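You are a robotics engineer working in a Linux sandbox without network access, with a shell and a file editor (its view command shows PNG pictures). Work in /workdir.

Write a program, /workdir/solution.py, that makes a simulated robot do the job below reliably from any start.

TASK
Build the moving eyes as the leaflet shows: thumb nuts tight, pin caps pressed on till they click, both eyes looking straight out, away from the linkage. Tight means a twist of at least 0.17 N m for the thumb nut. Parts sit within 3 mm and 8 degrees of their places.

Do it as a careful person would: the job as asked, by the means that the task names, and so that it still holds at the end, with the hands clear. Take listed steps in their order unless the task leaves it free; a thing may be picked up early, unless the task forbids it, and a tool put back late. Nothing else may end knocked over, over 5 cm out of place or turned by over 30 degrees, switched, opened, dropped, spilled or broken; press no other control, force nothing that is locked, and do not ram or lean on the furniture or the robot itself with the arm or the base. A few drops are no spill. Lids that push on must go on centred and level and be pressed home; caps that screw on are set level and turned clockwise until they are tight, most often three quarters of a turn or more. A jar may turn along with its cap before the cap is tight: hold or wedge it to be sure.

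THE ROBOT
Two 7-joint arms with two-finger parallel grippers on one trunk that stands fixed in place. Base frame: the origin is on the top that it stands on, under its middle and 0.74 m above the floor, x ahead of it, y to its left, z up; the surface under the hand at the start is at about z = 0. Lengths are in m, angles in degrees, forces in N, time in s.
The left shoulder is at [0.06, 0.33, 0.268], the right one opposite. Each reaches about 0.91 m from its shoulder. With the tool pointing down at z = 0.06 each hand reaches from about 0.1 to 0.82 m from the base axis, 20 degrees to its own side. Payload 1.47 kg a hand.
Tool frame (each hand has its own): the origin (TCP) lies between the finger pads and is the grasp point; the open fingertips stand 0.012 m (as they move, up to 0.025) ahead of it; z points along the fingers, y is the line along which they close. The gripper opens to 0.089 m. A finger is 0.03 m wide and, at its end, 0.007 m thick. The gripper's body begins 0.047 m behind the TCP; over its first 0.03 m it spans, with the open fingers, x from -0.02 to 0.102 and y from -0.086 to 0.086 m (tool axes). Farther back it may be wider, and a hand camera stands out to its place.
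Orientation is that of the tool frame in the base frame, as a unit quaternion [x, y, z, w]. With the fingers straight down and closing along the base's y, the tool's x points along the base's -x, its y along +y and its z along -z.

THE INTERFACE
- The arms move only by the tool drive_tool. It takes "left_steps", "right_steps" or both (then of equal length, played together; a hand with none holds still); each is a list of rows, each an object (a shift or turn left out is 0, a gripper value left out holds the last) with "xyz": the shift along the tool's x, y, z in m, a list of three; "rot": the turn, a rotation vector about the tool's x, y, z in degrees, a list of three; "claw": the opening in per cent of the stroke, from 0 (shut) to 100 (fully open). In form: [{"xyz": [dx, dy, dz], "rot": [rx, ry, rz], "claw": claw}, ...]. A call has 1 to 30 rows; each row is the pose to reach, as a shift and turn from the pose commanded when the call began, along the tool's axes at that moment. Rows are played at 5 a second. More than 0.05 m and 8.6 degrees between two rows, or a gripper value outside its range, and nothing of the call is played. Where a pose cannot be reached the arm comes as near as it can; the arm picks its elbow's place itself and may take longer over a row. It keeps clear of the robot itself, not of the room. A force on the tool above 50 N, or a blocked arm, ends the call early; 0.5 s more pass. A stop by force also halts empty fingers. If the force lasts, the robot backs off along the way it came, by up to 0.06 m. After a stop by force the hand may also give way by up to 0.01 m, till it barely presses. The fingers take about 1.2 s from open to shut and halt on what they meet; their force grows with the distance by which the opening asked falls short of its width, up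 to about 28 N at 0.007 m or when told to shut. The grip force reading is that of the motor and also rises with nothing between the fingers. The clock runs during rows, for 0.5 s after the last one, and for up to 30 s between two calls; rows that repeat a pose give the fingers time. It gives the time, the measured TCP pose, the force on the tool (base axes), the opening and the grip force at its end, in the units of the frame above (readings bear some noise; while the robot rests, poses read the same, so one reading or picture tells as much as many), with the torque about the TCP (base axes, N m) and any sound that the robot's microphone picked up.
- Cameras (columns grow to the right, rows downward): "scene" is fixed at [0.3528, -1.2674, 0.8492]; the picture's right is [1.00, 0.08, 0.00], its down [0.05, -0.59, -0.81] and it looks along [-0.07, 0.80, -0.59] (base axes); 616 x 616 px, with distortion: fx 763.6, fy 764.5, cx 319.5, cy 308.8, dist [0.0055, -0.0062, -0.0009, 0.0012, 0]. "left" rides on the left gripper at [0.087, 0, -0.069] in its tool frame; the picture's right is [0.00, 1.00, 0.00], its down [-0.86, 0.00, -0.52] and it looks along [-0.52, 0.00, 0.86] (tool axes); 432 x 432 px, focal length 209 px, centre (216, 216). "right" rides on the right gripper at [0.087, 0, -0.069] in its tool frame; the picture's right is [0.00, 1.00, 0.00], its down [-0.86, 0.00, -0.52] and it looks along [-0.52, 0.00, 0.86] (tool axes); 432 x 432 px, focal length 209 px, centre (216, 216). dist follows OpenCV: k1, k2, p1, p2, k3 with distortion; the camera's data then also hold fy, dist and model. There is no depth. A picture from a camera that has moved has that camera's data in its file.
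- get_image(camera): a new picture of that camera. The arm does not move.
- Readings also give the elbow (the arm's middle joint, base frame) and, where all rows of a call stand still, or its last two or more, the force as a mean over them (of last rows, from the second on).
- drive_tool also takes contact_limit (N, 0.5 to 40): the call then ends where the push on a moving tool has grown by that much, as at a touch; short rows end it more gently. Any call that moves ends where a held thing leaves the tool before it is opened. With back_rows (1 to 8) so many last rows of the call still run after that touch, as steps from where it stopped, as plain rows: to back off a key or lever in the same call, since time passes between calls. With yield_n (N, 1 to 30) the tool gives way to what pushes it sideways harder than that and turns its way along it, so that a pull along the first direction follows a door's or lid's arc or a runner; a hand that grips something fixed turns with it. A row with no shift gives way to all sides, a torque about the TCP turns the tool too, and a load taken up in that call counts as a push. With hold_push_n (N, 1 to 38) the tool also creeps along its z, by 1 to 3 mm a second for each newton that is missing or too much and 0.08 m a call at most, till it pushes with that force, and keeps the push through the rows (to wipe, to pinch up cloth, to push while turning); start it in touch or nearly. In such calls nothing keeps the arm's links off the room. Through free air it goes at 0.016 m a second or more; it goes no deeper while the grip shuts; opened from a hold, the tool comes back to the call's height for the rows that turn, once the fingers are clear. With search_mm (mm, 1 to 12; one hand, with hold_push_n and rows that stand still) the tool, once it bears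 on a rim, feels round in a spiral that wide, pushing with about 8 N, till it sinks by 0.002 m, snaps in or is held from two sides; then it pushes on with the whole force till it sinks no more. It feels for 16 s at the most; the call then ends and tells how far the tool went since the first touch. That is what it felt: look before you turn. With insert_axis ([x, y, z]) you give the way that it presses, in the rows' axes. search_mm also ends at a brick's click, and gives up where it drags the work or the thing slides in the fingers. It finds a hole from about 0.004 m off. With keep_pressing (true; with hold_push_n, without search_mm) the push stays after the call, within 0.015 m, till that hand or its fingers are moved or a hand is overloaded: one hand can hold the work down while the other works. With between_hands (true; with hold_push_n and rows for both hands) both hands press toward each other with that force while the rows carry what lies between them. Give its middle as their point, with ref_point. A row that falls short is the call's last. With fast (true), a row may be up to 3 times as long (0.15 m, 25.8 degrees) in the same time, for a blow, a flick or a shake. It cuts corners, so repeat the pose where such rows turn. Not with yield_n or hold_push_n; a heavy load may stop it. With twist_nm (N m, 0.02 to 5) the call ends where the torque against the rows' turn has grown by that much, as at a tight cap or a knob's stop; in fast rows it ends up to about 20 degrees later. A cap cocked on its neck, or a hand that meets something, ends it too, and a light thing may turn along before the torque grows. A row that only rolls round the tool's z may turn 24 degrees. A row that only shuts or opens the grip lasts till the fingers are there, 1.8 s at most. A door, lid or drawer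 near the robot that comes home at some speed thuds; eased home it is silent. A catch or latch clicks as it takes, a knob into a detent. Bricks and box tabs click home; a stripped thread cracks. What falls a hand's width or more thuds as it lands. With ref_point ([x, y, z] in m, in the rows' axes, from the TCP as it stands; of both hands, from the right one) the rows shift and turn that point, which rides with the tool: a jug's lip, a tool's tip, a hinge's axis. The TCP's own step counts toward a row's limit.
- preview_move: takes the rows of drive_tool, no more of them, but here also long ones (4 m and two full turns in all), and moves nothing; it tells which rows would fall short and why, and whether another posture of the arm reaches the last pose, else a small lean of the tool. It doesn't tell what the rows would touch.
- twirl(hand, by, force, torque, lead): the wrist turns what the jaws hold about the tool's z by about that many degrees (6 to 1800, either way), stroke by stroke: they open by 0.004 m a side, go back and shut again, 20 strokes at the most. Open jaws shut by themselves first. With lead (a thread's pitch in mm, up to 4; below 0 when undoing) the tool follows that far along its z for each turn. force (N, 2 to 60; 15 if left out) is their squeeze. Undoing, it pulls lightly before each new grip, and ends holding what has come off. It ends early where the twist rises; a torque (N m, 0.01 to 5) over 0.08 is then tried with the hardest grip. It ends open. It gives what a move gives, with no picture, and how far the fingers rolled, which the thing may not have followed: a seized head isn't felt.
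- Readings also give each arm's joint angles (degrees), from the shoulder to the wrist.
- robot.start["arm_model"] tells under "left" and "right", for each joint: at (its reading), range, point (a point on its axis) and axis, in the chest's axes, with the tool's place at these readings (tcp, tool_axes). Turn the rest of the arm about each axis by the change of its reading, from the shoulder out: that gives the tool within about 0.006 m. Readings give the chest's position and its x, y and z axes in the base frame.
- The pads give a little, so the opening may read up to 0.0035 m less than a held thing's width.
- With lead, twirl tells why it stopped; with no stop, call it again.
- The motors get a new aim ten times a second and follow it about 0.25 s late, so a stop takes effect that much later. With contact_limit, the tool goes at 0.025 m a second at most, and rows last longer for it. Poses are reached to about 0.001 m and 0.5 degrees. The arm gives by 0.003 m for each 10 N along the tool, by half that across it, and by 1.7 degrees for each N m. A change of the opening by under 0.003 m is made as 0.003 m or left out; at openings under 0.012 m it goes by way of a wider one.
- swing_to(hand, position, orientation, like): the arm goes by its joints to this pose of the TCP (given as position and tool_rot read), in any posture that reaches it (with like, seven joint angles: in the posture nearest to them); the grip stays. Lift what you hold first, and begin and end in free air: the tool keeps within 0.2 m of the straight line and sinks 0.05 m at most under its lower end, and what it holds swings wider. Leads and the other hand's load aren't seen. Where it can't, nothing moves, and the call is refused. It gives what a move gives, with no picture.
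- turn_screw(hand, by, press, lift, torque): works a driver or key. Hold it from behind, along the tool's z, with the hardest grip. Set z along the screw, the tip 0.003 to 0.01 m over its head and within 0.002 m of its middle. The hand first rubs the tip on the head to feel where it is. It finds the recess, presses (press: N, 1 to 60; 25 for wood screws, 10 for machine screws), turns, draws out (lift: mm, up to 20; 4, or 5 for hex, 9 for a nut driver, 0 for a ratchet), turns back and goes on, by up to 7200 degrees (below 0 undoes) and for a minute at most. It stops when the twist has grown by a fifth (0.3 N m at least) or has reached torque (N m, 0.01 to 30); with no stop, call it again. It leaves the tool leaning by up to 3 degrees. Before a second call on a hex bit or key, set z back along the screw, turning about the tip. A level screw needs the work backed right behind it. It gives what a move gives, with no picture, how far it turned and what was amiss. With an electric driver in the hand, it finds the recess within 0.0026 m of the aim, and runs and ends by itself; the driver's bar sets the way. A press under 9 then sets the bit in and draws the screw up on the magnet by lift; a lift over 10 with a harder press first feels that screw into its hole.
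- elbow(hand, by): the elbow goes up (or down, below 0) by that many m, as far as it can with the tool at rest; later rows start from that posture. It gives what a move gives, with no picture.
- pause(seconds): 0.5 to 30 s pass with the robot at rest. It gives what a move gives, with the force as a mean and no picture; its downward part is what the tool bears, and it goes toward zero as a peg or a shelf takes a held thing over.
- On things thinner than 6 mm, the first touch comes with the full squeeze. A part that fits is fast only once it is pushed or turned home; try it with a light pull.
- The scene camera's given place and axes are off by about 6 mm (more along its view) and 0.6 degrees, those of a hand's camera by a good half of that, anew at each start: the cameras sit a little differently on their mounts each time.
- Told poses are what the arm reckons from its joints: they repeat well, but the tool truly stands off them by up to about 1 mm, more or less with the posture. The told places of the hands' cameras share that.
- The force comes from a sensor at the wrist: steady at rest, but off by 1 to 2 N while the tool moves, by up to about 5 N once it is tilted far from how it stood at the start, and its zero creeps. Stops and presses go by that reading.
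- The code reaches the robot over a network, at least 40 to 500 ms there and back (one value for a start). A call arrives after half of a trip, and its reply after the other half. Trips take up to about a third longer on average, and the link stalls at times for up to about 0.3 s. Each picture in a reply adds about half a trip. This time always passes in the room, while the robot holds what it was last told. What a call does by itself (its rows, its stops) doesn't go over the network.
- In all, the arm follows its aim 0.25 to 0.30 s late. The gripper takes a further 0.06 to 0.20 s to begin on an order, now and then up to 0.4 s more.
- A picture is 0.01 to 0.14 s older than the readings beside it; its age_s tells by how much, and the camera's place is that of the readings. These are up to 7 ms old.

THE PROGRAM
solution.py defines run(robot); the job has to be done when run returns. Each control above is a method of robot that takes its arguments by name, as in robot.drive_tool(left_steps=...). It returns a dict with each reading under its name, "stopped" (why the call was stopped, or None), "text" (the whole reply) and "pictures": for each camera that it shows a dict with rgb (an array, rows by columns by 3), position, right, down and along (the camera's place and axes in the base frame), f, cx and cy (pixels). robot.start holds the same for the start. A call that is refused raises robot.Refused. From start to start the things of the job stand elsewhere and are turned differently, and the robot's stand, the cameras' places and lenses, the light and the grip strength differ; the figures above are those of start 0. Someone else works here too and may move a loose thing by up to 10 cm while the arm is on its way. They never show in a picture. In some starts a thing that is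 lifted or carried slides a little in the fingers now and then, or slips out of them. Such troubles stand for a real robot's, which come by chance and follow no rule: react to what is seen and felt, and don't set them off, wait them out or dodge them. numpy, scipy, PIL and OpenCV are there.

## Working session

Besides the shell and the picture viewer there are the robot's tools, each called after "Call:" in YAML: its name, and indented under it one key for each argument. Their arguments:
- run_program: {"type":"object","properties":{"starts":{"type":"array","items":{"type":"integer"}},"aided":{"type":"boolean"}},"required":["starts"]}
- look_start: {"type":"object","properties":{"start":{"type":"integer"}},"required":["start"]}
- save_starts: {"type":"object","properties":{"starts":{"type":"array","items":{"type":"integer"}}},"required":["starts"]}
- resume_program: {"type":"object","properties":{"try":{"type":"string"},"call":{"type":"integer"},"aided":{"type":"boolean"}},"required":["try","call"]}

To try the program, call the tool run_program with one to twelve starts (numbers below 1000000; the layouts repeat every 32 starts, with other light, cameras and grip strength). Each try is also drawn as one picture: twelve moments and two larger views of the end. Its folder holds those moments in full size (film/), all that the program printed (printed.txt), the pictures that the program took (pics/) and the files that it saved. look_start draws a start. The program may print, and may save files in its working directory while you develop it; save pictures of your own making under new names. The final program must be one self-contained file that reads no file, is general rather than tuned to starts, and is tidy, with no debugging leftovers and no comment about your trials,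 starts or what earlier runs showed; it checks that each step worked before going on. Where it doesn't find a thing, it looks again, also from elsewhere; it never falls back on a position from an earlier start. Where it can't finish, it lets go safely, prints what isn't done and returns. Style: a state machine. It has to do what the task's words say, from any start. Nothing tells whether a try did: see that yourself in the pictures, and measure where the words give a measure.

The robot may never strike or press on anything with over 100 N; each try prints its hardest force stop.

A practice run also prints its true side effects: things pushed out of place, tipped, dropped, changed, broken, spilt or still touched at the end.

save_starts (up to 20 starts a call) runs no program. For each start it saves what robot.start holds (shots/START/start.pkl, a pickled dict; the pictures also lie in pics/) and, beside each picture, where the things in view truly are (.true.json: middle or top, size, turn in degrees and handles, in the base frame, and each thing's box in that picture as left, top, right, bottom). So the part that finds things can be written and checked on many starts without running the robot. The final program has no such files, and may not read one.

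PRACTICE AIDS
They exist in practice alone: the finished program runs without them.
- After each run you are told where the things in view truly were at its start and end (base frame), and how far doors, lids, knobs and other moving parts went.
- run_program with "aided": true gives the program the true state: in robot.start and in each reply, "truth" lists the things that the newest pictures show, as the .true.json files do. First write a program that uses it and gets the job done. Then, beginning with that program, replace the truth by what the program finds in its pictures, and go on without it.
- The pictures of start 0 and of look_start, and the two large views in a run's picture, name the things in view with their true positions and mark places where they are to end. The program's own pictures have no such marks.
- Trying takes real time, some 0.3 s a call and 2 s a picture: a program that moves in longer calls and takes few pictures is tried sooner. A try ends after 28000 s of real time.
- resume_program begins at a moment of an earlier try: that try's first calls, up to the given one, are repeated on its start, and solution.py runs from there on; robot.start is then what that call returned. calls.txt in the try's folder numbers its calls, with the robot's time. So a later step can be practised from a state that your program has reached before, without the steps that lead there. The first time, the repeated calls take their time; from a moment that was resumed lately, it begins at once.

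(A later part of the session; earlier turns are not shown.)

```bash
cd /workdir && cat src/a_base.py src/b_arm.py src/c_shapes.py src/d_models.py
```

```text
"""Builds the eye mechanism of the leaflet with a two-armed robot."""
import dataclasses
import functools
import itertools
import math

import cv2
import numpy as np
from scipy import ndimage
from scipy.optimize import least_squares
from scipy.spatial import ConvexHull
from scipy.spatial.transform import Rotation

MM = 0.001
HANDS = ("left", "right")
UP = np.array([0.0, 0.0, 1.0])


# ---------------------------------------------------------------- poses (4 x 4 matrices)

def unit(v):
    v = np.asarray(v, float)
    return v / max(np.linalg.norm(v), 1e-12)


def wrap(angle, period=360.0):
    """The angle in degrees, brought within half a period of zero."""
    return (angle + period / 2) % period - period / 2


def rotation(vector):
    """The matrix of a rotation vector in radians."""
    return cv2.Rodrigues(np.asarray(vector, float))[0]


def pose(position=(0, 0, 0), axes=None):
    T = np.eye(4)
    T[:3, 3] = position
    if axes is not None:
        T[:3, :3] = axes
    return T


def flat(x=0.0, y=0.0, z=0.0, yaw=0.0):
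    """An upright pose, turned by yaw degrees."""
    return pose((x, y, z), rotation(UP * math.radians(yaw)))


def turned(x=0.0, y=0.0, z=0.0):
    """A pure turn by a rotation vector in degrees."""
    return pose(axes=rotation(np.radians([x, y, z])))


def inverse(T):
    return pose(-T[:3, :3].T @ T[:3, 3], T[:3, :3].T)


def carry(T, points):
    return np.asarray(points, float) @ T[:3, :3].T + T[:3, 3]


def raised(T, height):
    return flat(z=height) @ T


def yaw_of(T):
    return math.degrees(math.atan2(T[1, 0], T[0, 0]))


def tilt_of(T):
    return math.degrees(math.acos(np.clip(T[2, 2], -1, 1)))


def difference(A, B):
    """Shift (m) and rotation vector (degrees) from A to B, in the axes of A."""
    D = inverse(A) @ B
    return D[:3, 3], Rotation.from_matrix(D[:3, :3]).as_rotvec(degrees=True)


def apart(A, B):
    """Distance (m) and angle (degrees) between two poses."""
    shift, turn = difference(A, B)
    return float(np.linalg.norm(shift)), float(np.linalg.norm(turn))


def nudge(step):
    """The pose of a small step: three shifts, then a rotation vector in radians."""
    return pose(step[:3], rotation(step[3:]))


DOWN = pose(axes=np.diag([-1.0, 1.0, -1.0]))


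def downward(x, y, z, yaw=0.0):
    """A tool pose with the fingers straight down; the hand's camera looks toward yaw."""
    return flat(x, y, z, yaw) @ DOWN


# ---------------------------------------------------------------- arm kinematics

POLE = (np.array([[-0.02, 0, 0.0], [0.0, 0, 0.05], [-0.04, 0, 0.1], [-0.06, 0, 0.18], [-0.07, 0, 0.26],
                  [-0.08, 0, 0.34], [-0.09, 0, 0.42], [-0.1, 0, 0.5], [-0.11, 0, 0.58]]),
        np.array([0.05, 0.05, 0.04, 0.03, 0.03, 0.03, 0.03, 0.03, 0.03]))


def gap_between(first, second):
    """The least gap between two sets of spheres, each given as (centres, radii)."""
    distances = np.linalg.norm(first[0][:, None] - second[0][None], axis=2)
    return float((distances - first[1][:, None] - second[1][None]).min())


class Kinematics:
    """One arm's joint chain, from the model that the robot tells."""

    def __init__(self, model, chest):
        self.reading = np.array(model["at"], float)
        self.limits = np.array(model["range"], float)
        self.points = carry(chest, model["point"])
        self.axes = np.array([unit(a) for a in model["axis"]]) @ chest[:3, :3].T
        axes = Rotation.from_matrix(np.array(model["tool_axes"]).T).as_matrix()
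        self.tool = chest @ pose(model["tcp"], axes)
        self.shoulder = self.points[0]
        self.sense = float(np.sign(self.axes[0][2]))

    def chain(self, joints):
        """The tool's pose and each joint's point and axis at these angles."""
        T, points, axes = np.eye(4), [], []
        for point, axis, angle in zip(self.points, self.axes, np.radians(joints - self.reading)):
            points.append(T[:3, :3] @ point + T[:3, 3])
            axes.append(T[:3, :3] @ axis)
            R = rotation(axis * angle)
            T = T @ pose(point - R @ point, R)
        return T @ self.tool, np.array(points), np.array(axes)

    def polar(self, point):
        """Distance and bearing (degrees) of a point from the arm's base."""
        dx, dy = np.asarray(point)[:2] - self.shoulder[:2]
        return math.hypot(dx, dy), math.degrees(math.atan2(dy, dx))

    def solve(self, target):
        """Joint angles for a tool pose with the elbow upright; None out of reach."""
        bearing = self.polar(carry(target, (0, 0, -0.25)))[1]
        joints = np.array([bearing * self.sense, 15, 0, 115, 0, 50, 0.0])
        T, _, axes = self.chain(joints)
        joints[6] = math.degrees(math.atan2(np.cross(T[:3, 0], target[:3, 0]) @ axes[6], T[:3, 0] @ target[:3, 0]))
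        joints = self.track(joints, target, free=(0, 1, 3, 4, 5, 6), steps=25)
        if joints is not None:
            joints[6] = wrap(joints[6])
        return joints

    def track(self, joints, target, free=range(7), steps=8):
        """The joint angles that reach a pose by the least motion; None out of reach."""
        joints, free = np.array(joints, float), list(free)
        for _ in range(steps):
            T, points, axes = self.chain(joints)
            turn = cv2.Rodrigues(target[:3, :3] @ T[:3, :3].T)[0][:, 0]
            error = np.r_[target[:3, 3] - T[:3, 3], 0.3 * turn]
            if np.abs(error).max() < MM:
                return joints
            J = np.hstack([np.cross(axes, T[:3, 3] - points), 0.3 * axes])[free].T
            step = np.degrees(J.T @ np.linalg.solve(J @ J.T + 1e-4 * np.eye(6), error))
            joints[free] += step * min(1.0, 25 / np.abs(step).max())
        return None

    def slack(self, joints):
        """Degrees left to a stretched elbow or to a limit of any joint but the last."""
        room = np.minimum(joints - self.limits[:, 0], self.limits[:, 1] - joints)
        return min(room[:6].min(), joints[3] - 24)

    def spheres(self, joints):
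        """The arm as two sets of spheres: base to elbow, and forearm to fingertips."""
        T, p, axes = self.chain(joints)
        foot, shoulder, elbow, wrist = self.shoulder * [1, 1, 0], p[0], p[3], p[4]
        bend = wrist + axes[4] * ((elbow - wrist) @ axes[4])
        inner = [(foot + UP * z, 0.055) for z in (0.02, 0.08, 0.14, 0.2)]
        inner += [(shoulder, 0.065), (shoulder + 0.055 * axes[1], 0.055), (elbow, 0.085)]
        inner += [(shoulder + k * (p[2] - shoulder), 0.06) for k in (0.3, 0.55, 0.8)]
        outer = [(bend + k * (wrist - bend), 0.055) for k in (0.2, 0.4, 0.6, 0.8)] + [(wrist, 0.07)]
        hand = (((0, 0, -0.25), 0.05), ((0, 0, -0.19), 0.047), ((0, 0, -0.13), 0.055), ((0, 0.025, -0.07), 0.04),
                ((0, -0.025, -0.07), 0.04), ((0, 0, -0.02), 0.033), ((0, 0, 0.008), 0.025),
                ((0.094, 0, -0.084), 0.027), ((-0.045, 0, -0.1), 0.028))
        outer += [(carry(T, point), radius) for point, radius in hand]
        return [(np.array([c for c, _ in part]), np.array([r for _, r in part])) for part in (inner, outer)]


# ---------------------------------------------------------------- shapes (sizes in mm)

EDGE_SPACING = 1.37 * MM


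def circle(x, y, radius, sides=24):
    a = np.arange(sides) * 2 * np.pi / sides
    return np.c_[x + radius * np.cos(a), y + radius * np.sin(a)]


def rectangle(x0, x1, y0, y1, corner=0.0):
    if not corner:
        return np.array([[x0, y0], [x1, y0], [x1, y1], [x0, y1]], float)
    c = corner
    return np.array([[x0 + c, y0], [x1 - c, y0], [x1, y0 + c], [x1, y1 - c],
                     [x1 - c, y1], [x0 + c, y1], [x0, y1 - c], [x0, y0 + c]], float)


def level(outline, z):
    return np.c_[outline, np.full(len(outline), float(z))] * MM


def edge(a, b, normal, other, weight=1.0, sharp=True, spacing=EDGE_SPACING):
    """Samples along an edge between two faces: point, step, both normals, weight, sharpness."""
    count = max(1, math.ceil(np.linalg.norm(b - a) / spacing))
    step = (b - a) / count
    points = a + (np.arange(count)[:, None] + 0.5) * step
    return np.c_[points, np.tile(np.r_[step, normal, other, weight, sharp], (count, 1))]


def mark(ring, normal=UP, weight=1.0):
    """A closed line drawn on a face, as the rim of a hole."""
    return np.vstack([edge(a, b, normal, normal, weight) for a, b in zip(ring, np.roll(ring, -1, 0))])


class Prism:
    """A convex upright prism; top, side and foot weigh how well those edges show."""

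    def __init__(self, outline, z0, z1, top=1.0, side=1.0, foot=0.6, spacing=EDGE_SPACING):
        low, high = level(outline, z0), level(outline, z1)
        along = np.roll(low, -1, 0) - low
        normals = np.cross(along, UP) / np.linalg.norm(along, axis=1)[:, None]
        self.corners = np.vstack([low, high])
        self.planes = np.vstack([np.c_[normals, (normals * low).sum(1)], [*UP, z1 * MM], [*-UP, -z0 * MM]])
        edges = []
        for i, normal in enumerate(normals):
            j = (i + 1) % len(low)
            edges += [edge(high[i], high[j], normal, UP, top, True, spacing),
                      edge(low[i], low[j], normal, -UP, foot, True, spacing),
                      edge(low[j], high[j], normal, normals[j], side, normal @ normals[j] < 0.5, spacing)]
        self.edges = np.vstack(edges)


def box(x0, x1, y0, y1, z0, z1, corner=0.0, **weights):
    return Prism(rectangle(x0, x1, y0, y1, corner), z0, z1, **weights)


def cylinder(x, y, radius, z0, z1, **weights):
    return Prism(circle(x, y, radius, 32 if radius > 5 else 12), z0, z1, **weights)


class Hull:
    """The convex hull of some points; none of its edges are looked for."""

    def __init__(self, points):
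        self.corners = np.array(points, float) * MM
        self.planes = np.unique(ConvexHull(self.corners).equations.round(6), axis=0) * [1, 1, 1, -1]
        self.edges = np.zeros((0, 14))


class Ball(Hull):
    """A sphere about the z axis, cut off flat at z = 0."""

    def __init__(self, height, radius):
        super().__init__(np.vstack([level(circle(0, 0, radius * math.cos(a), 14), max(0.0, height + radius * math.sin(a)))
                                    for a in np.radians([-45, -22, 0, 22, 45, 67, 85])]) / MM)
        self.centre, self.radius = UP * height * MM, radius * MM

    def limb(self, eye):
        """Edge samples on the outline as it is seen from the eye."""
        sight = eye - self.centre
        toward, sine = unit(sight), min(self.radius / np.linalg.norm(sight), 0.99)
        u = unit(np.cross(toward, [0.3, 0.5, 0.1]))
        v = np.cross(toward, u)
        a = np.arange(72)[:, None] * np.pi / 36
        radius = self.radius * math.sqrt(1 - sine ** 2)
        points = self.centre + toward * self.radius * sine + radius * (np.cos(a) * u + np.sin(a) * v)
        steps = radius * np.pi / 36 * (np.cos(a) * v - np.sin(a) * u)
        samples = np.c_[points, steps, np.tile(np.r_[toward, -toward, 1, 1], (72, 1))]
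        return samples[points[:, 2] > MM]


class Shape:
    """A rigid thing made of convex solids, with the edges that a camera can see."""

    def __init__(self, solids, marks=()):
        self.solids = solids
        edges = np.vstack([s.edges for s in solids] + list(marks))
        self.edges = edges[edges[:, 12] > 0]
        self.corners = np.vstack([s.corners for s in solids])
        self.spheres = []
        for solid in solids:
            centre = (solid.corners.min(0) + solid.corners.max(0)) / 2
            self.spheres.append((centre, np.linalg.norm(solid.corners - centre, axis=1).max()))

    def samples(self, eye):
        """The edge samples that face the eye (given in the shape's frame)."""
        return np.vstack([self.edges] + [s.limb(eye) for s in self.solids if isinstance(s, Ball)])

    def facing(self, samples, eye):
        sight = eye - samples[:, :3]
        first, second = (sight * samples[:, 6:9]).sum(1) > 0, (sight * samples[:, 9:12]).sum(1) > 0
        return np.where(samples[:, 13] > 0, first | second, first ^ second)

    def hides(self, eye, points, margin):
        """Which points lie behind or within the solids, grown by the margin."""
        rays = points - eye
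        units = rays / np.linalg.norm(rays, axis=1)[:, None]
        hidden = np.zeros(len(points), bool)
        for solid, (centre, radius) in zip(self.solids, self.spheres):
            offset = centre - eye
            near = np.flatnonzero(offset @ offset - (units @ offset) ** 2 < (radius + 2 * abs(margin)) ** 2)
            if len(near):
                room = solid.planes[:, 3] + margin - solid.planes[:, :3] @ eye
                speed = rays[near] @ solid.planes[:, :3].T + 1e-12
                when = room / speed
                enter = np.where(speed < 0, when, 0).max(1)
                leave = np.where(speed > 0, when, 1).min(1)
                hidden[near] |= enter < np.minimum(leave, 1)
        return hidden

    def distance(self, points):
        """How far each point lies outside the shape (a lower bound; below 0 inside)."""
        return np.min([(points @ s.planes[:, :3].T - s.planes[:, 3]).max(1) for s in self.solids], axis=0)


# ---------------------------------------------------------------- the hand

def finger_reach(width):
    """How far the fingertips stand ahead of the TCP at an opening."""
    return float(np.interp(width, np.array([0, 15, 28, 40, 60, 75, 89]) * MM,
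                           np.array([24.4, 25.2, 25.0, 24.1, 21.2, 17.5, 12.3]) * MM))


@functools.lru_cache(maxsize=None)
def finger_shape(width):
    """The fingers and their links in the tool's frame, at an opening in mm."""
    tip, inner = finger_reach(width * MM) / MM, width / 2
    solids = []
    for side in (1, -1):
        for x, y0, y1, z0, z1 in ((16.5, -0.3, 8.5, tip - 14, tip + 1), (16.5, -0.3, 13, tip - 42, tip - 12),
                                  (16, 0, 23, tip - 62, tip - 38), (12, 0, 50, tip - 85, tip - 52)):
            solids.append(box(-x, x, *sorted((side * (inner + y0), side * (inner + y1))), z0, z1, spacing=1))
    return Shape(solids)


@functools.lru_cache(maxsize=None)
def hand_points(width):
    """Points all over the edges of the gripper, its camera and the wrist, in the tool's frame."""
    boxes = [(-26, 26, -53, 53, -90, -45), (-37, 37, -53, 53, -160, -90), (72, 115, -18, 18, -105, -60),
             (30, 90, -7, 7, -135, -90), (-62, -30, -20, 20, -125, -78)]
    solids = [box(*sizes, spacing=10 * MM) for sizes in boxes]
    solids.append(Prism(circle(0, 0, 47, 12), -295, -160, spacing=15 * MM))
    for solid in finger_shape(width).solids:
        low, high = solid.corners.min(0) / MM, solid.corners.max(0) / MM
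        solids.append(box(low[0], high[0], low[1], high[1], low[2], high[2], spacing=8 * MM))
    return np.vstack([s.edges[:, :3] for s in solids] + [s.corners for s in solids])


# ---------------------------------------------------------------- the kit (sizes in mm)

PLATE_TOP = 9
PIVOTS = ((-72.5, -56.5), (7.5, -56.5))
STUDS = ((85.5, 8.5), (85.5, 68.5))
CRADLE = (61.5, 38.5)
SHAFT_X, CRANK_THROW, LEVER_HALF = -24, 13, 22.5


def plate_shape():
    top, walls = PLATE_TOP, ((20, 23, 21, 56), (20, 43, 21, 24), (20, 43, 53, 56),
                             (100, 103, 21, 56), (76.5, 103, 21, 24), (76.5, 103, 53, 56))
    return Shape([box(-112.5, 112.5, -86.5, 86.5, 4, top, side=0.3, foot=0.2), box(-95.3, 30.4, -18.45, -6.6, top, 27),
                  box(-104.6, -32.9, 43.8, 79.4, top, 27, top=0.5, side=0.3, foot=0.3),
                  *(box(*wall, top, 16.3, top=0.6, side=0.3, foot=0.3) for wall in walls),
                  *(cylinder(*pivot, 3, top, 43.5, top=0.5, foot=0.3) for pivot in PIVOTS),
                  *(cylinder(*stud, 3, top, 46.5, top=0.5, foot=0.3) for stud in STUDS)])


def pin(x, z0, z1):
    return cylinder(x, 0, 2.45, z0, z1 - 0.7, foot=0.4)


def hole(x, radius, z):
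    return mark(level(circle(x, 0, radius, 16), z))


def bar(spacing, width, radius, *extras):
    """A flat bar with a hole at each end."""
    half = (spacing + width) / 2
    return Shape([box(-half, half, -width / 2, width / 2, 0, 8, corner=2), *extras],
                 [hole(side * spacing / 2, radius, 8) for side in (1, -1)])


def eye_ring(x, radius):
    return mark(np.insert(circle(0, 14.3, radius), 0, x, axis=1) * MM, np.array([1.0, 0, 0]), 1.5)


@dataclasses.dataclass(eq=False)
class Kind:
    """A kind of part, upright in a frame at the middle of its foot."""
    name: str
    count: int
    shape: Shape
    hue: float              # of its paint in degrees; None for white, grey or black
    width: float            # between the fingers
    tips: float             # height of the fingertips over its foot
    entry: float            # how far it goes down over its pins or into its seat
    like: tuple = (0,)      # turns after which it is the same
    round: bool = False     # it can be gripped from any side
    hold: float = 0.0       # where along x it is gripped

    @property
    def height(self):
        return self.shape.corners[:, 2].max()

    @property
    def radius(self):
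        return np.linalg.norm(self.shape.corners[:, :2], axis=1).max()


ANY_TURN = tuple(range(0, 360, 15))
PLATE = plate_shape()
MOTOR = Kind("gear motor", 1, Shape([
    box(-38, 8, -13.8, 13.8, 0, 22), box(8, 38, -13.3, 13.3, 0, 21, corner=2, top=0.5, side=0.5),
    cylinder(SHAFT_X, 0, 8.7, 22, 24, top=0.3, side=0, foot=0.1),
    box(SHAFT_X - 3.8, SHAFT_X + 3.8, -2.7, 2.7, 24, 32.5, foot=0.3)]), 65, 28, 9.5, 8, hold=-4)
STRAP = Kind("motor strap", 1, bar(60, 18, 3.7), None, 18, 1.8, 16, like=(0, 180))
NUT = Kind("thumb nut", 2, Shape([cylinder(0, 0, 12.45, 4.8, 13.2), cylinder(0, 0, 6, 0, 4.8, top=0, side=0, foot=0)],
                                 [hole(0, 3, 13.2)]), 65, 24.8, 4.5, 10, like=ANY_TURN, round=True)
SPACER = Kind("spacer", 2, Shape([cylinder(0, 0, 9, 0, 18)], [hole(0, 3.9, 18)]), None, 18, 5, 35, like=ANY_TURN, round=True)
LEVER = Kind("eye lever", 2, Shape([box(-31.5, 31.5, -9, 9, 0, 10, corner=2.5), box(-29.5, -15.5, -7, 7, 10, 19),
                                    pin(LEVER_HALF, 10, 26)]), 245, 18, 1.8, 17, hold=-8)
CRANK = Kind("crank wheel", 1, Shape([cylinder(0, 0, 19, 0, 11.8), pin(CRANK_THROW, 11.8, 28)]), 38, 38, 1.8, 9, round=True)
TIE = Kind("tie bar", 1, bar(80, 16, 3.2, pin(0, 8, 24)), 12, 16, 1.8, 16, like=(0, 180))
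LINK = Kind("link", 1, bar(79.2, 14, 3.1), 160, 14, 1.8, 16, like=(0, 180))
CAP = Kind("pin cap", 4, Shape([cylinder(0, 0, 6.95, 0, 11, top=0.5), cylinder(0, 0, 5.1, 11, 13, side=0, foot=0)]),
           None, 14, 6, 8, like=ANY_TURN, round=True)
EYE = Kind("eyeball", 2, Shape([Ball(14.3, 20)], [eye_ring(17.1, 10.9), eye_ring(19.8, 4.65)]), None, 40, 6, 9, round=True)
KINDS = (MOTOR, STRAP, NUT, SPACER, LEVER, CRANK, TIE, LINK, CAP, EYE)
```

```bash
cd /workdir && cat src/e_vision.py src/f_room.py src/g_rig.py
```

```text
# ---------------------------------------------------------------- pictures and edge fitting

GRIPPER_ROW = 352
EDGE_CONTRAST = 0.035


def grown(mask, pixels):
    disc = cv2.getStructuringElement(cv2.MORPH_ELLIPSE, (2 * pixels + 1,) * 2)
    return cv2.dilate(mask.astype(np.uint8), disc) > 0


class View:
    """A picture from a hand camera, with the camera's pose and what the fingers hide."""

    def __init__(self, picture, hand, tool, mount, width, robot):
        self.rgb = picture["rgb"]
        self.f, self.centre = picture["f"], np.array([picture["cx"], picture["cy"]]) - 0.5
        self.hand, self.tool, self.mount, self.width, self.robot = hand, tool, mount, width, robot
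        red, green, blue = np.log(self.rgb.astype(np.float32) + 20).transpose(2, 0, 1)
        light = cv2.GaussianBlur((red + green + blue) / 3, (0, 0), 0.6)
        tints = cv2.GaussianBlur(np.dstack([0.6 * (red - green), 0.6 * ((red + green) / 2 - blue)]), (0, 0), 0.8)
        self.colour = np.dstack([light, tints])

    @property
    def camera(self):
        return self.tool @ self.mount

    @property
    def eye(self):
        return self.camera[:3, 3]

    def pixels(self, local):
        """Pixels of points in the camera's frame."""
        return self.centre + self.f * local[..., :2] / np.maximum(local[..., 2:], 1e-3)

    def project(self, points):
        return self.pixels(carry(inverse(self.camera), points))

    def rays(self, pixels):
        xy = (np.asarray(pixels, float) - self.centre) / self.f
        return np.concatenate([xy, np.ones_like(xy[..., :1])], -1) @ self.camera[:3, :3].T

    def on_level(self, pixels, z):
        rays = self.rays(pixels)
        return self.eye + rays * ((z - self.eye[2]) / np.minimum(rays[..., 2:], -1e-3))

    def inside(self, pixels, border=3):
        u, v = pixels[..., 0], pixels[..., 1]
        return (u > border) & (v > border) & (u < self.rgb.shape[1] - 1 - border) & (v < GRIPPER_ROW)

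    def sample(self, image, pixels):
        pixels = np.asarray(pixels, np.float32)
        rows = pixels.reshape(-1, pixels.shape[-2], 2)
        values = cv2.remap(image, rows, None, cv2.INTER_LINEAR, borderMode=cv2.BORDER_REPLICATE)
        return values.reshape(pixels.shape[:-1] + image.shape[2:])

    def slopes(self):
        """Per pixel, the colour gradient's square: along columns less along rows, mixed term, and sum."""
        dx = cv2.Sobel(self.colour, cv2.CV_32F, 1, 0, scale=1 / 8)
        dy = cv2.Sobel(self.colour, cv2.CV_32F, 0, 1, scale=1 / 8)
        return np.dstack([(dx * dx - dy * dy).sum(2), 2 * (dx * dy).sum(2), (dx * dx + dy * dy).sum(2)])

    def grain(self):
        """Per pixel, the edge's direction as cosine and sine of twice its angle, scaled by its clearness."""
        slopes = cv2.GaussianBlur(self.slopes, (0, 0), 0.8)
        return slopes[..., :2] / (slopes[..., 2:] + EDGE_CONTRAST ** 2)

    def cover(self, shape, T, grow=0):
        """A mask of the pixels that a shape covers, grown by so many pixels."""
        mask = np.zeros(self.rgb.shape[:2], np.uint8)
        for solid in shape.solids:
            local = carry(inverse(self.camera) @ T, solid.corners)
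            if local[:, 2].min() < 0.01:
                front, back = local[local[:, 2] > 0.01], local[local[:, 2] <= 0.01]
                cuts = [a + (b - a) * (a[2] - 0.01) / (a[2] - b[2]) for a in front for b in back]
                local = np.vstack([front, *cuts])
            if len(local):
                cv2.fillConvexPoly(mask, cv2.convexHull(np.round(self.pixels(local) * 4).astype(np.int32)), 1, shift=2)
        return grown(mask, grow)

    def blocked(self):
        """A mask of the pixels that the robot itself may cover."""
        rows, columns = np.mgrid[:self.rgb.shape[0]:2, :self.rgb.shape[1]:2]
        rays = self.rays(np.dstack([columns, rows]))
        rays /= np.linalg.norm(rays, axis=2, keepdims=True)
        offsets = self.robot[0] - self.eye
        along = rays @ offsets.T
        hit = ((along > 0) & ((offsets ** 2).sum(1) - along ** 2 < (self.robot[1] + 4 * MM) ** 2)).any(2)
        mask = cv2.resize((hit | (rows >= GRIPPER_ROW)).astype(np.uint8), self.rgb.shape[1::-1], interpolation=cv2.INTER_NEAREST)
        return (mask > 0) | self.cover(finger_shape(round(self.width / MM)), self.tool, 3)

    def unhidden(self, points, others=()):
        """Which points are in the picture and not behind the fingers or the other (shape, pose)s."""
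        seen = self.inside(self.project(points))
        for shape, T in [(finger_shape(round(self.width / MM)), self.tool), *others]:
            back = inverse(T)
            if seen.any():
                seen[seen] = ~shape.hides(carry(back, self.eye), carry(back, points[seen]), 0.3 * MM)
        return seen


def visible_edges(view, shape, T, others=()):
    """The edge samples of a shape at pose T that show in a view."""
    eye = carry(inverse(T), view.eye)
    samples = shape.samples(eye)
    samples = samples[shape.facing(samples, eye)]
    samples = samples[view.unhidden(carry(T, samples[:, :3]), others)]
    return samples[~shape.hides(eye, samples[:, :3], -0.12 * MM)]


def edge_geometry(view, samples, T):
    """Camera-frame points, pixels, unit normals in the picture and weights of edge samples."""
    to_camera = inverse(view.camera) @ T
    local = carry(to_camera, samples[:, :3])
    pixels = view.pixels(local)
    along = view.pixels(local + samples[:, 3:6] @ to_camera[:3, :3].T) - pixels
    length = np.linalg.norm(along, axis=1) + 1e-9
    normals = np.c_[-along[:, 1], along[:, 0]] / length[:, None]
    return local, pixels, normals, samples[:, 12] * np.minimum(length / 3, 1.0)


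def match_edges(view, samples, T, reach):
    """Looks across each edge for the picture's edge.

    Returns the offsets in pixels, their rates by a step of the shape and by a step of the
    camera, each sample's weight, and how clearly its edge showed (0 to 1).
    """
    local, pixels, normals, weights = edge_geometry(view, samples, T)
    offsets = np.arange(-reach - 1.0, reach + 1.01, 0.5)
    across = pixels[:, None] + offsets[:, None] * normals[:, None]
    aside = np.c_[normals[:, 1], -normals[:, 0]][:, None]
    profile = sum(view.sample(view.colour, across + k * aside) for k in (-1, 0, 1)) / 3
    slope = np.linalg.norm(profile[:, 2:] - profile[:, :-2], axis=2)
    before, here, after = slope[:, :-2], slope[:, 1:-1], slope[:, 2:]
    clear = here ** 2 / (here ** 2 + EDGE_CONTRAST ** 2) * ((here >= before) & (here > after))
    best = (clear * np.exp(-(offsets[2:-2] / (reach + 0.5)) ** 2)).argmax(1)
    pick = np.arange(len(best)), best
    bend = np.minimum(before[pick] - 2 * here[pick] + after[pick], -1e-9)
    found = offsets[2:-2][best] + np.clip(0.25 * (before[pick] - after[pick]) / bend, -0.25, 0.25)
    rate = np.c_[normals, -(normals * local[:, :2]).sum(1) / local[:, 2]] * (view.f / local[:, 2:])
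    own = rate @ (inverse(view.camera) @ T)[:3, :3]
    by_shape = np.c_[own, np.cross(samples[:, :3], own)]
    by_camera = -np.c_[rate, np.cross(local, rate)]
    return found, by_shape, by_camera, weights, clear[pick]


def robust(offsets, reach):
    return 1 / (1 + (offsets / max(0.45, 0.3 * reach)) ** 2) ** 2


def spread(x, y, z, roll, pitch, yaw):
    """Standard deviations of a pose, from mm and degrees."""
    return np.r_[np.array([x, y, z]) * MM, np.radians([roll, pitch, yaw])]


def step_between(A, B):
    shift, turn = difference(A, B)
    return np.r_[shift, np.radians(turn)]


def fit(views, shape, guess, sigma, others=(), reaches=(4, 3, 2, 2, 1.5, 1.5), prior=None):
    """Refines a pose by the edges in the views; returns it and the share of edges found."""
    T, prior, support = guess, guess if prior is None else prior, 0.0
    for count, reach in enumerate(reaches):
        if count in (0, 2):
            samples = [visible_edges(view, shape, T, others) for view in views]
        normal = np.diag(1 / sigma ** 2)
        pull = -normal @ step_between(prior, T)
        found = total = 0.0
        for view, seen in zip(views, samples):
            if len(seen):
                offsets, J, _, weights, clear = match_edges(view, seen, T, reach)
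                w = weights * clear * robust(offsets, reach)
                normal += (J.T * w) @ J
                pull += (J.T * w) @ offsets
                found += (weights * clear * np.exp(-(offsets / 1.2) ** 2)).sum()
                total += weights.sum()
        T = T @ nudge(np.linalg.solve(normal, pull))
        support = found / (total + 1.0)
    return T, support


def sweep(views, shape, T, span, step, turns=(0,), others=()):
    """Tries a pose at level shifts within a span and at some turns; returns the best and its score."""
    ticks = np.arange(-round(span / step), round(span / step) + 1) * step
    shifts = np.array([(x, y, 0) for x in ticks for y in ticks])
    best = T, -1.0
    for turn in turns:
        posed = flat(*T[:3, 3], turn) @ pose(axes=T[:3, :3])
        scores, total = np.zeros(len(shifts)), 3.0
        for view in views:
            samples = visible_edges(view, shape, posed, others)
            samples = samples[::1 + len(samples) // 400]
            if len(samples):
                local, _, (nx, ny), weights = (part.T if k == 2 else part for k, part in enumerate(edge_geometry(view, samples, posed)))
                grain = view.sample(view.grain, view.pixels(local + (shifts @ view.camera[:3, :3])[:, None]))
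                scores += grain[..., 0] @ (weights * (nx * nx - ny * ny)) + grain[..., 1] @ (weights * 2 * nx * ny)
                total += weights.sum()
        if scores.max() / total > best[1]:
            best = pose(shifts[scores.argmax()]) @ posed, scores.max() / total
    return best


# ---------------------------------------------------------------- the room

BOARD_LEAN = 61.0


def corner_points(views):
    """Points in space at the corners of the first view's picture, by matching in the others."""
    first = views[0]
    grey = first.colour[..., 0]
    rows, columns = np.mgrid[:grey.shape[0], :grey.shape[1]]
    far = first.eye + 0.4 * first.rays(np.dstack([columns, rows])[::4, ::4].reshape(-1, 2))
    free = first.unhidden(far).reshape(grey[::4, ::4].shape).astype(np.uint8)
    free = cv2.erode(cv2.resize(free, grey.shape[::-1], interpolation=cv2.INTER_NEAREST), np.ones((13, 13), np.uint8))
    corners = cv2.goodFeaturesToTrack(grey, 500, 0.003, 5, mask=free, blockSize=5)
    if corners is None:
        return np.zeros((0, 3))
    corners = corners[:, 0]
    patches = corners[:, None] + np.mgrid[-4:5, -4:5].reshape(2, -1).T

    def normalised(values):
        values = values - values.mean(-1, keepdims=True)
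        return values / np.sqrt((values ** 2).sum(-1, keepdims=True) + 0.01)

    wanted, rays = normalised(first.sample(grey, patches)), first.rays(patches)
    depths = 1 / np.linspace(1 / 0.75, 1 / 0.11, 200)
    likeness = np.array([np.min([(wanted * normalised(view.sample(view.colour[..., 0].copy(),
                                                                   view.project(first.eye + depth * rays)))).sum(1)
                                 for view in views[1:]], axis=0) for depth in depths])
    best = likeness.argmax(0)
    rival = np.where(np.abs(np.arange(len(depths))[:, None] - best) > 12, likeness, -1).max(0)
    good = (likeness.max(0) > 0.85) & (likeness.max(0) > rival + 0.1)
    return (first.eye + depths[best, None] * first.rays(corners))[good]


def leaning_plane(points):
    """The floor frame of the plane that the leaflets lean in (y points behind them), and its points."""
    points = points[(points[:, 2] > 0.025) & (points[:, 2] < 0.27)]
    best = None, points[:0]
    for yaw in np.arange(-200, 20, 0.5):
        behind = np.array([-math.sin(math.radians(yaw)), math.cos(math.radians(yaw)), 0])
        feet = points @ behind - points[:, 2] / math.tan(math.radians(BOARD_LEAN))
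        near = np.abs(feet[:, None] - feet) < 5 * MM
        if len(points) and near.sum(1).max() > len(best[1]):
            chosen = near[near.sum(1).argmax()]
            best = flat(*(behind * feet[chosen].mean()), yaw=yaw), points[chosen]
    return best


BOARD_HEIGHT = 305
WALL_BEHIND = 150


def board_shape(start, end):
    """A leaflet from start to end (mm) along its foot, with its stand, in the floor frame."""
    run, rise = BOARD_HEIGHT * math.cos(math.radians(BOARD_LEAN)), BOARD_HEIGHT * math.sin(math.radians(BOARD_LEAN))
    return Shape([Hull([(x, y, z) for x in (start, end) for y, z in ((-2, 0), (run, rise + 2), (run + 3, rise), (run + 3, 0))])])


def wall_shape():
    return Shape([Hull(list(itertools.product((-2000, 2000), (WALL_BEHIND, 1000), (0, 2000))))])


# ---------------------------------------------------------------- the robot

STROKE = 0.089
NOMINAL_MOUNT = pose((0.0867, 0, -0.0694), np.array([[0, 1, 0], unit([-0.856, 0, -0.517]), unit([-0.517, 0, 0.856])]).T)


class Trouble(Exception):
    """A step did not go as planned; the job takes stock and tries again."""


class NoWay(Trouble):
    """A hand cannot be brought to a pose."""


def other(hand):
    return HANDS[1 - HANDS.index(hand)]


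def between(A, B, step=0.04, turn=8.0):
    """Evenly spaced poses from after A to B."""
    shift, vector = difference(A, B)
    count = max(1, math.ceil(np.linalg.norm(shift) / step), math.ceil(np.linalg.norm(vector) / turn))
    return [A @ nudge(np.r_[shift, np.radians(vector)] * k / count) for k in range(1, count + 1)]


class Rig:
    """The robot's controls, in terms of poses in the base frame."""

    def __init__(self, robot):
        self.robot, self.state = robot, robot.start
        chest = pose(robot.start["chest position"], np.array(robot.start["chest axes"]).T)
        self.arms = {hand: Kinematics(robot.start["arm_model"][hand], chest) for hand in HANDS}
        self.mounts = {hand: NOMINAL_MOUNT for hand in HANDS}

    def tool(self, hand):
        return pose(self.state[hand + "_position"], Rotation.from_quat(self.state[hand + "_tool_rot"]).as_matrix())

    def joints(self, hand):
        return np.array(self.state[hand + "_joint angles"], float)

    def width(self, hand):
        return self.state[hand + "_grip_width"]

    def force(self, hand):
        return np.array(self.state[hand + "_ft_force"], float)

    def call(self, control, **arguments):
        try:
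            self.state = getattr(self.robot, control)(**arguments)
        except self.robot.Refused as refusal:
            raise Trouble(f"{control} was refused: {refusal}") from refusal
        return self.state

    def rows(self, hand, poses):
        """Rows for drive_tool, with turns that run on evenly past half a round."""
        tool, rows, last = self.tool(hand), [], np.zeros(3)
        for T in poses:
            shift, turn = difference(tool, T)
            last = min(turn, turn - 360 * unit(turn), key=lambda vector: np.linalg.norm(vector - last))
            rows.append({"xyz": shift.tolist(), "rot": last.tolist()})
        return rows

    def drive(self, hand, rows, **options):
        return self.call("drive_tool", **{hand + "_steps": rows}, **options)

    def follow(self, hand, poses, rest=2):
        """Moves through free air along closely spaced poses and comes to rest at the last."""
        for first in range(0, len(poses), 19):
            part = poses[first:first + 19]
            path = between(self.tool(hand), part[0], 0.048, 8.4) + part[1:]
            rows = self.rows(hand, path + part[-1:] * (rest if first + 19 >= len(poses) else 0))
            reply = self.drive(hand, rows[:30])
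            distance, angle = apart(self.tool(hand), part[-1])
            if reply["stopped"] or distance > 0.012 or angle > 4:
                raise Trouble(f"the {hand} hand did not get there: {reply['stopped'] or 'out of reach'}")

    def line(self, hand, T, step=0.04, rest=2):
        self.follow(hand, between(self.tool(hand), T, step), rest)

    def in_reach(self, hand, poses):
        """Asks the robot whether it could move along these poses from where it stands."""
        keep = np.unique(np.linspace(0, len(poses) - 1, 30).round().astype(int))
        try:
            reply = self.robot.preview_move(**{hand + "_steps": self.rows(hand, [poses[k] for k in keep])})
        except self.robot.Refused:
            return False
        return "fall short" not in reply["text"]

    def grip(self, hand, width):
        return self.drive(hand, [{"claw": float(np.clip(100 * width / STROKE, 0, 100))}])

    def view_of(self, hand, picture):
        axes = Rotation.from_matrix(np.array([picture[name] for name in ("right", "down", "along")]).T).as_matrix()
        tool = pose(self.tool(hand)[:3, 3], axes @ NOMINAL_MOUNT[:3, :3].T)
        return View(picture, hand, tool, self.mounts[hand], self.width(hand), self.spheres(without=hand))

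    def look(self, hand):
        return self.view_of(hand, self.robot.get_image(camera=hand)["pictures"][hand])

    def spheres(self, without):
        """The whole robot as spheres, but for the forearm and gripper of one hand."""
        parts = [POLE, *self.arms[other(without)].spheres(self.joints(other(without))),
                 self.arms[without].spheres(self.joints(without))[0]]
        return tuple(np.concatenate(column) for column in zip(*parts))
```

```bash
cd /workdir && cat src/h_motion.py src/i_find.py
```

```text
# ---------------------------------------------------------------- free-air motion

LAST_JOINT_ROOM = 12
VIA_HEIGHTS = (0.0, 0.09, 0.125, 0.17, 0.24, 0.33)


def joined(*sets):
    """Several sets of spheres as one."""
    return tuple(np.concatenate(column) for column in zip(*sets))


def thinned(corners, step=0.044, turn=8.0):
    """The way through these corners, in as few poses as the limits of a row allow."""
    dense = [T for a, b in zip(corners, corners[1:]) for T in between(a, b, step / 4, turn / 4)]
    poses = [corners[0]]
    for T, after in zip(dense, dense[1:]):
        distance, angle = apart(poses[-1], after)
        if distance > step or angle > turn:
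            poses.append(T)
    return poses[1:] + [corners[-1]]


def hand_gap(T, width, things, load=()):
    """The least gap between a hand at pose T, with the points of its load, and some (shape, pose)s."""
    points = carry(T, np.vstack([hand_points(round(width / MM)), np.reshape(load, (-1, 3))]))
    low, high = points.min(0) - 0.05, points.max(0) + 0.05
    gap = 0.05
    for shape, place in things:
        corners = carry(place, shape.corners)
        if (corners.max(0) > low).all() and (corners.min(0) < high).all():
            near = points[points[:, 2] < corners[:, 2].max() + gap]
            gap = min(gap, shape.distance(carry(inverse(place), near)).min(initial=1.0))
    return gap


class Mover:
    """Plans and drives ways that keep a hand, its load and its arm off what stands around."""

    def __init__(self, rig):
        self.rig = rig
        self.room = []
        self.clutter = []
        self.loads = {hand: np.zeros((0, 3)) for hand in HANDS}

    def standing(self, hand):
        return joined(POLE, *self.rig.arms[hand].spheres(self.rig.joints(hand)))

    def column(self, hand):
        """The parts of an arm that cannot get out of the way, and the camera pole."""
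        centres, radii = self.rig.arms[hand].spheres(self.rig.joints(hand))[0]
        return joined(POLE, (centres[:5], radii[:5]))

    def arm_gap(self, hand, joints, rival):
        """The least gap between an arm and the room, itself and a rival set of spheres."""
        inner, outer = self.rig.arms[hand].spheres(joints)
        gaps = [gap_between((inner[0][:6], inner[1][:6]), (outer[0][3:], outer[1][3:])),
                gap_between(joined(inner, outer), rival)]
        centres, radii = np.vstack([inner[0][6:], outer[0][:6]]), np.r_[inner[1][6:], outer[1][:6]]
        gaps += [(shape.distance(carry(inverse(place), centres)) - radii).min() for shape, place in self.room]
        return min(gaps)

    def ease(self, hand, T):
        """How easily the arm takes a pose: from 1 down to 0, and 0 where it cannot."""
        arm = self.rig.arms[hand]
        joints = arm.solve(T)
        if joints is None:
            return 0.0
        spare = arm.limits[6, 1] - abs(joints[6]) - LAST_JOINT_ROOM
        gap = self.arm_gap(hand, joints, self.column(other(hand)))
        return float(np.clip(min(arm.slack(joints) / 20, spare / 25, gap / 0.04), 0, 1))

    def via(self, hand, T, height, drawn):
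        """The pose lifted to a height and, if drawn, brought to an easy distance from the arm's base."""
        radius, bearing = self.rig.arms[hand].polar(carry(T, (0, 0, -0.25)))
        shift = np.clip(radius, 0.34, 0.52) - radius if drawn else 0.0
        bearing = math.radians(bearing)
        return flat(shift * math.cos(bearing), shift * math.sin(bearing), max(0.0, height - T[2, 3])) @ T

    def sweep(self, hand, first, last, radius):
        """Poses from first to last by an even turn of the joints, at midway that far out if a radius is given."""
        arm = self.rig.arms[hand]
        stations = [arm.track(self.rig.joints(hand), first, steps=20), arm.solve(last)]
        if stations[0] is None or stations[1] is None:
            return None
        if radius:
            halfway = (stations[0] + stations[1]) / 2
            middle = arm.chain(halfway)[0]
            middle[:3, 3] = carry(flat(*arm.shoulder[:2], max(first[2, 3], last[2, 3]), arm.polar(middle[:3, 3])[1]),
                                  (radius, 0, 0))
            stations.insert(1, arm.track(halfway, middle, steps=20))
            if stations[1] is None:
                return None
        poses = []
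        for a, b in zip(stations, stations[1:]):
            count = math.ceil(max(abs(b - a)[[0, 2, 6]].sum() / 12, abs(b - a).max() / 6, 1))
            poses += [arm.chain(a + (b - a) * k / count)[0] for k in range(1, count + 1)]
        return poses

    def ways(self, hand, goal):
        """Yields ways to the goal as lists of poses, the direct and low ones first."""
        start = self.rig.tool(hand)
        distance, angle = apart(start, goal)
        if distance < 0.15 and angle < 100:
            yield between(start, goal)
        lowest = min(start[2, 3], goal[2, 3])
        for height in sorted({max(height, lowest) for height in VIA_HEIGHTS}):
            for drawn, radius, lift in ((False, 0, 0), (False, 0.3, 0), (False, 0.42, 0), (True, 0, 0), (True, 0.3, 0),
                                        (True, 0, 0.07), (True, 0.3, 0.07), (True, 0.42, 0.07)):
                first, last = self.via(hand, start, height, drawn), self.via(hand, goal, height, drawn)
                poses = self.sweep(hand, first, last, radius) if height > lowest or not lift else None
                if poses:
                    up, down = (raised(T, min(lift, via[2, 3] - T[2, 3])) for T, via in ((start, first), (goal, last)))
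                    yield thinned([start, up, first, *poses, down, goal])

    def rehearse(self, hand, poses, rival):
        """The arm's joint angles along a way; None if it is out of reach or comes too near something."""
        arm, course = self.rig.arms[hand], [self.rig.joints(hand)]
        width, load, ends = self.rig.width(hand), self.loads[hand], (self.rig.tool(hand), poses[-1])
        groups = [(things, margin, np.array([hand_gap(T, width, things, load) for T in ends]))
                  for things, margin in ((self.room, 0.022), (self.clutter, 0.015))]
        slack, gap = min(0.0, arm.slack(course[0]) - 1), min(0.0, self.arm_gap(hand, course[0], rival) - 2 * MM)
        for T in poses:
            joints = arm.track(course[-1], T)
            if joints is None or arm.slack(joints) < slack or abs(joints[6]) > arm.limits[6, 1] - 1:
                return None
            away = np.array([apart(T, end)[0] for end in ends])
            if self.arm_gap(hand, joints, rival) < gap or any(
                    hand_gap(T, width, things, load) < min(margin, *(0.7 * gaps + 0.03 * away - MM))
                    for things, margin, gaps in groups):
                return None
            course.append(joints)
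        return course

    def travel(self, hand, goal, alone=False):
        """Takes the hand to a pose through free air; unless alone, the other arm makes room first."""
        rival = self.standing(other(hand)) if alone else self.column(other(hand))
        for attempt in range(2):
            tries = 0
            for poses in self.ways(hand, goal):
                course = self.rehearse(hand, poses, rival)
                if course is None:
                    continue
                if (alone or self.make_room(hand, course)) and (len(poses) < 3 or self.rig.in_reach(hand, poses)):
                    self.rig.follow(hand, poses)
                    self.raise_elbow(hand, 0.07)
                    return
                tries += 1
                if tries > 4:
                    break
            if attempt or not self.raise_elbow(hand, 0.02):
                raise NoWay(f"the {hand} hand has no way to {np.round(goal[:3, 3], 3)}")

    def make_room(self, hand, course):
        """Moves the other arm aside if it stands near this arm's course; tells whether the course is free."""
        swept = joined(*[part for joints in course[::2] + course[-1:] for part in self.rig.arms[hand].spheres(joints)])
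        idle, arm = other(hand), self.rig.arms[other(hand)]
        gap = gap_between(joined(*arm.spheres(self.rig.joints(idle))), swept)
        if gap > 0.05:
            return True
        options = []
        for T, spheres in self.waiting_poses(idle):
            room = gap_between(spheres, swept)
            if room > max(gap + 0.015, 0.01):
                options.append((min(room, 0.15) + 0.2 * min(abs(T[1, 3]), 0.55) - 0.1 * T[0, 3], T))
        for _, T in sorted(options, key=lambda option: -option[0])[:4]:
            try:
                self.travel(idle, T, alone=True)
                return True
            except NoWay:
                continue
        return gap > 0.005

    def waiting_poses(self, hand):
        """Yields folded, high poses of an arm, from facing inward round to where the room stops it."""
        arm, side = self.rig.arms[hand], 1 if hand == "left" else -1
        for height in (0.36, 0.52):
            for bearing in side * np.arange(-60, 101, 15):
                T = flat(*arm.shoulder[:2], 0, bearing) @ downward(0.29, 0, height, 180)
                joints = arm.solve(T)
                if hand_gap(T, STROKE, self.room) < 0.03 or self.arm_gap(hand, joints, POLE) < 0.005:
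                    if side * bearing > -40:
                        break
                else:
                    yield T, joined(*arm.spheres(joints))

    def raise_elbow(self, hand, allowed):
        """Brings an elbow that has drifted aside by more than allowed back upright; tells whether it did."""
        arm = self.rig.arms[hand]
        upright = arm.solve(self.rig.tool(hand))
        if upright is None:
            return False
        if np.linalg.norm(arm.chain(upright)[1][3] - arm.chain(self.rig.joints(hand))[1][3]) < allowed:
            return False
        try:
            self.rig.call("elbow", hand=hand, by=0.25)
        except Trouble:
            return False
        return True


# ---------------------------------------------------------------- finding the plate

ON_TABLE = spread(4, 4, 0.01, 0.01, 0.01, 5)


def table_grid(step, x0=-0.1, x1=0.9, y0=-0.7, y1=0.7, z=0.0):
    """Points over the table as an array of rows (y), columns (x) and coordinates."""
    x, y = np.meshgrid(np.arange(x0, x1, step), np.arange(y0, y1, step))
    return np.dstack([x, y, np.full_like(x, z)])


def visible_share(view, T, room=()):
    """How much of the plate at pose T lies in a view's open part."""
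    points = carry(T, table_grid(0.02, -0.11, 0.115, -0.08, 0.085, PLATE_TOP * MM).reshape(-1, 3))
    seen = view.unhidden(points, room) & (view.sample(view.blocked.astype(np.uint8), view.project(points)) == 0)
    return seen.mean()


def plate_guesses(view, room):
    """The poses at which the outline of the plate's top best matches a view."""
    step = 4 * MM
    grid = table_grid(step, z=PLATE_TOP * MM)
    pixels = view.project(grid)
    hidden = np.any([view.blocked] + [view.cover(*thing) for thing in room], axis=0)
    usable = view.inside(pixels) & (view.sample(hidden.astype(np.uint8), pixels) == 0)
    usable &= np.linalg.norm(grid - view.eye, axis=2) < 0.65
    colour = view.sample(cv2.GaussianBlur(view.colour, (0, 0), 0.8), pixels)
    dx, dy = (cv2.Sobel(colour, cv2.CV_32F, k, 1 - k, scale=1 / 8) for k in (1, 0))
    scale = ~grown(~usable, 1) / ((dx * dx + dy * dy).sum(2) + EDGE_CONTRAST ** 2)
    fields = [cv2.GaussianBlur((part.sum(2) * scale).astype(np.float32), (0, 0), 0.8) for part in (dx * dx - dy * dy, 2 * dx * dy)]
    outline = mark(level(rectangle(-112.5, 112.5, -86.5, 86.5), 0))
    guesses = []
    for yaw in range(0, 180, 3):
        cells = np.round(carry(flat(yaw=yaw), outline[:, :3]) / step).astype(int) + 37
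        angles = 2 * (np.arctan2(outline[:, 4], outline[:, 3]) + math.radians(yaw + 90))
        scores = 0
        for field, values in zip(fields, (np.cos(angles), np.sin(angles))):
            kernel = np.zeros((75, 75), np.float32)
            np.add.at(kernel, (cells[:, 1], cells[:, 0]), values)
            scores = scores + cv2.filter2D(field, -1, kernel, borderType=cv2.BORDER_CONSTANT)
        peak = np.unravel_index(scores.argmax(), scores.shape)
        guesses.append((scores[peak], flat(*grid[peak][:2], 0, yaw)))
    chosen = []
    for _, T in sorted(guesses, key=lambda guess: -guess[0]):
        if len(chosen) < 3 and all(apart(T, U)[0] > 0.02 or apart(T, U)[1] > 12 for U in chosen):
            chosen.append(T)
    return chosen


def find_plate(view, room, shape=PLATE):
    """The plate's pose from one view, or None."""
    best, score = None, 0.55
    for guess, turn in itertools.product(plate_guesses(view, room), (0, 180)):
        if visible_share(view, guess, room) > 0.55:
            T, _ = sweep([view], shape, guess @ turned(z=turn), 6 * MM, 2 * MM, (-2, 0, 2), room)
            T, support = fit([view], shape, T, spread(4, 4, 3, 0.3, 0.3, 3), room)
            if support > score:
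                best, score = flat(*T[:2, 3], 0, yaw_of(T)), support
    return best


def calibrate(views, plate, room):
    """The camera's mount and the plate's pose that fit views from several sides; with the least support."""
    sigma = np.r_[spread(20, 20, 0.01, 0.01, 0.01, 5), spread(6, 6, 6, 0.7, 0.7, 0.7)]
    seen = []
    for view in views:
        T, _ = sweep([view], PLATE, plate, 15 * MM, 1.5 * MM, (-2, 0, 2), room)
        seen.append(fit([view], PLATE, T, spread(5, 5, 5, 0.5, 0.5, 3), room, (5, 4, 3, 3, 2, 2, 1.5))[0])

    def misfit(step):
        moved = [view.camera @ nudge(step[6:]) @ inverse(view.camera) @ T for view, T in zip(views, seen)]
        errors = [step_between(plate @ nudge(step[:6]), T) / spread(0.4, 0.4, 0.6, 0.3, 0.3, 0.15) for T in moved]
        return np.concatenate(errors + [step / sigma])

    step = least_squares(misfit, np.zeros(12), x_scale=sigma, loss="soft_l1").x
    plate, mount = plate @ nudge(step[:6]), views[0].mount @ nudge(step[6:])
    for reach in (3, 2, 2, 1.5, 1.5, 1.5):
        normal, pull, supports = np.diag(1 / sigma ** 2), np.zeros(12), []
        for view in views:
            view.mount = mount
            offsets, by_plate, by_camera, weights, clear = match_edges(view, visible_edges(view, PLATE, plate, room), plate, reach)
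            J, w = np.c_[by_plate, by_camera], weights * clear * robust(offsets, reach)
            normal, pull = normal + (J.T * w) @ J, pull + (J.T * w) @ offsets
            supports.append((weights * clear * np.exp(-(offsets / 1.2) ** 2)).sum() / weights.sum())
        step = np.linalg.solve(normal, pull)
        plate, mount = plate @ nudge(step[:6]), mount @ nudge(step[6:])
    return mount, flat(*plate[:2, 3], 0, yaw_of(plate)), min(supports)
```

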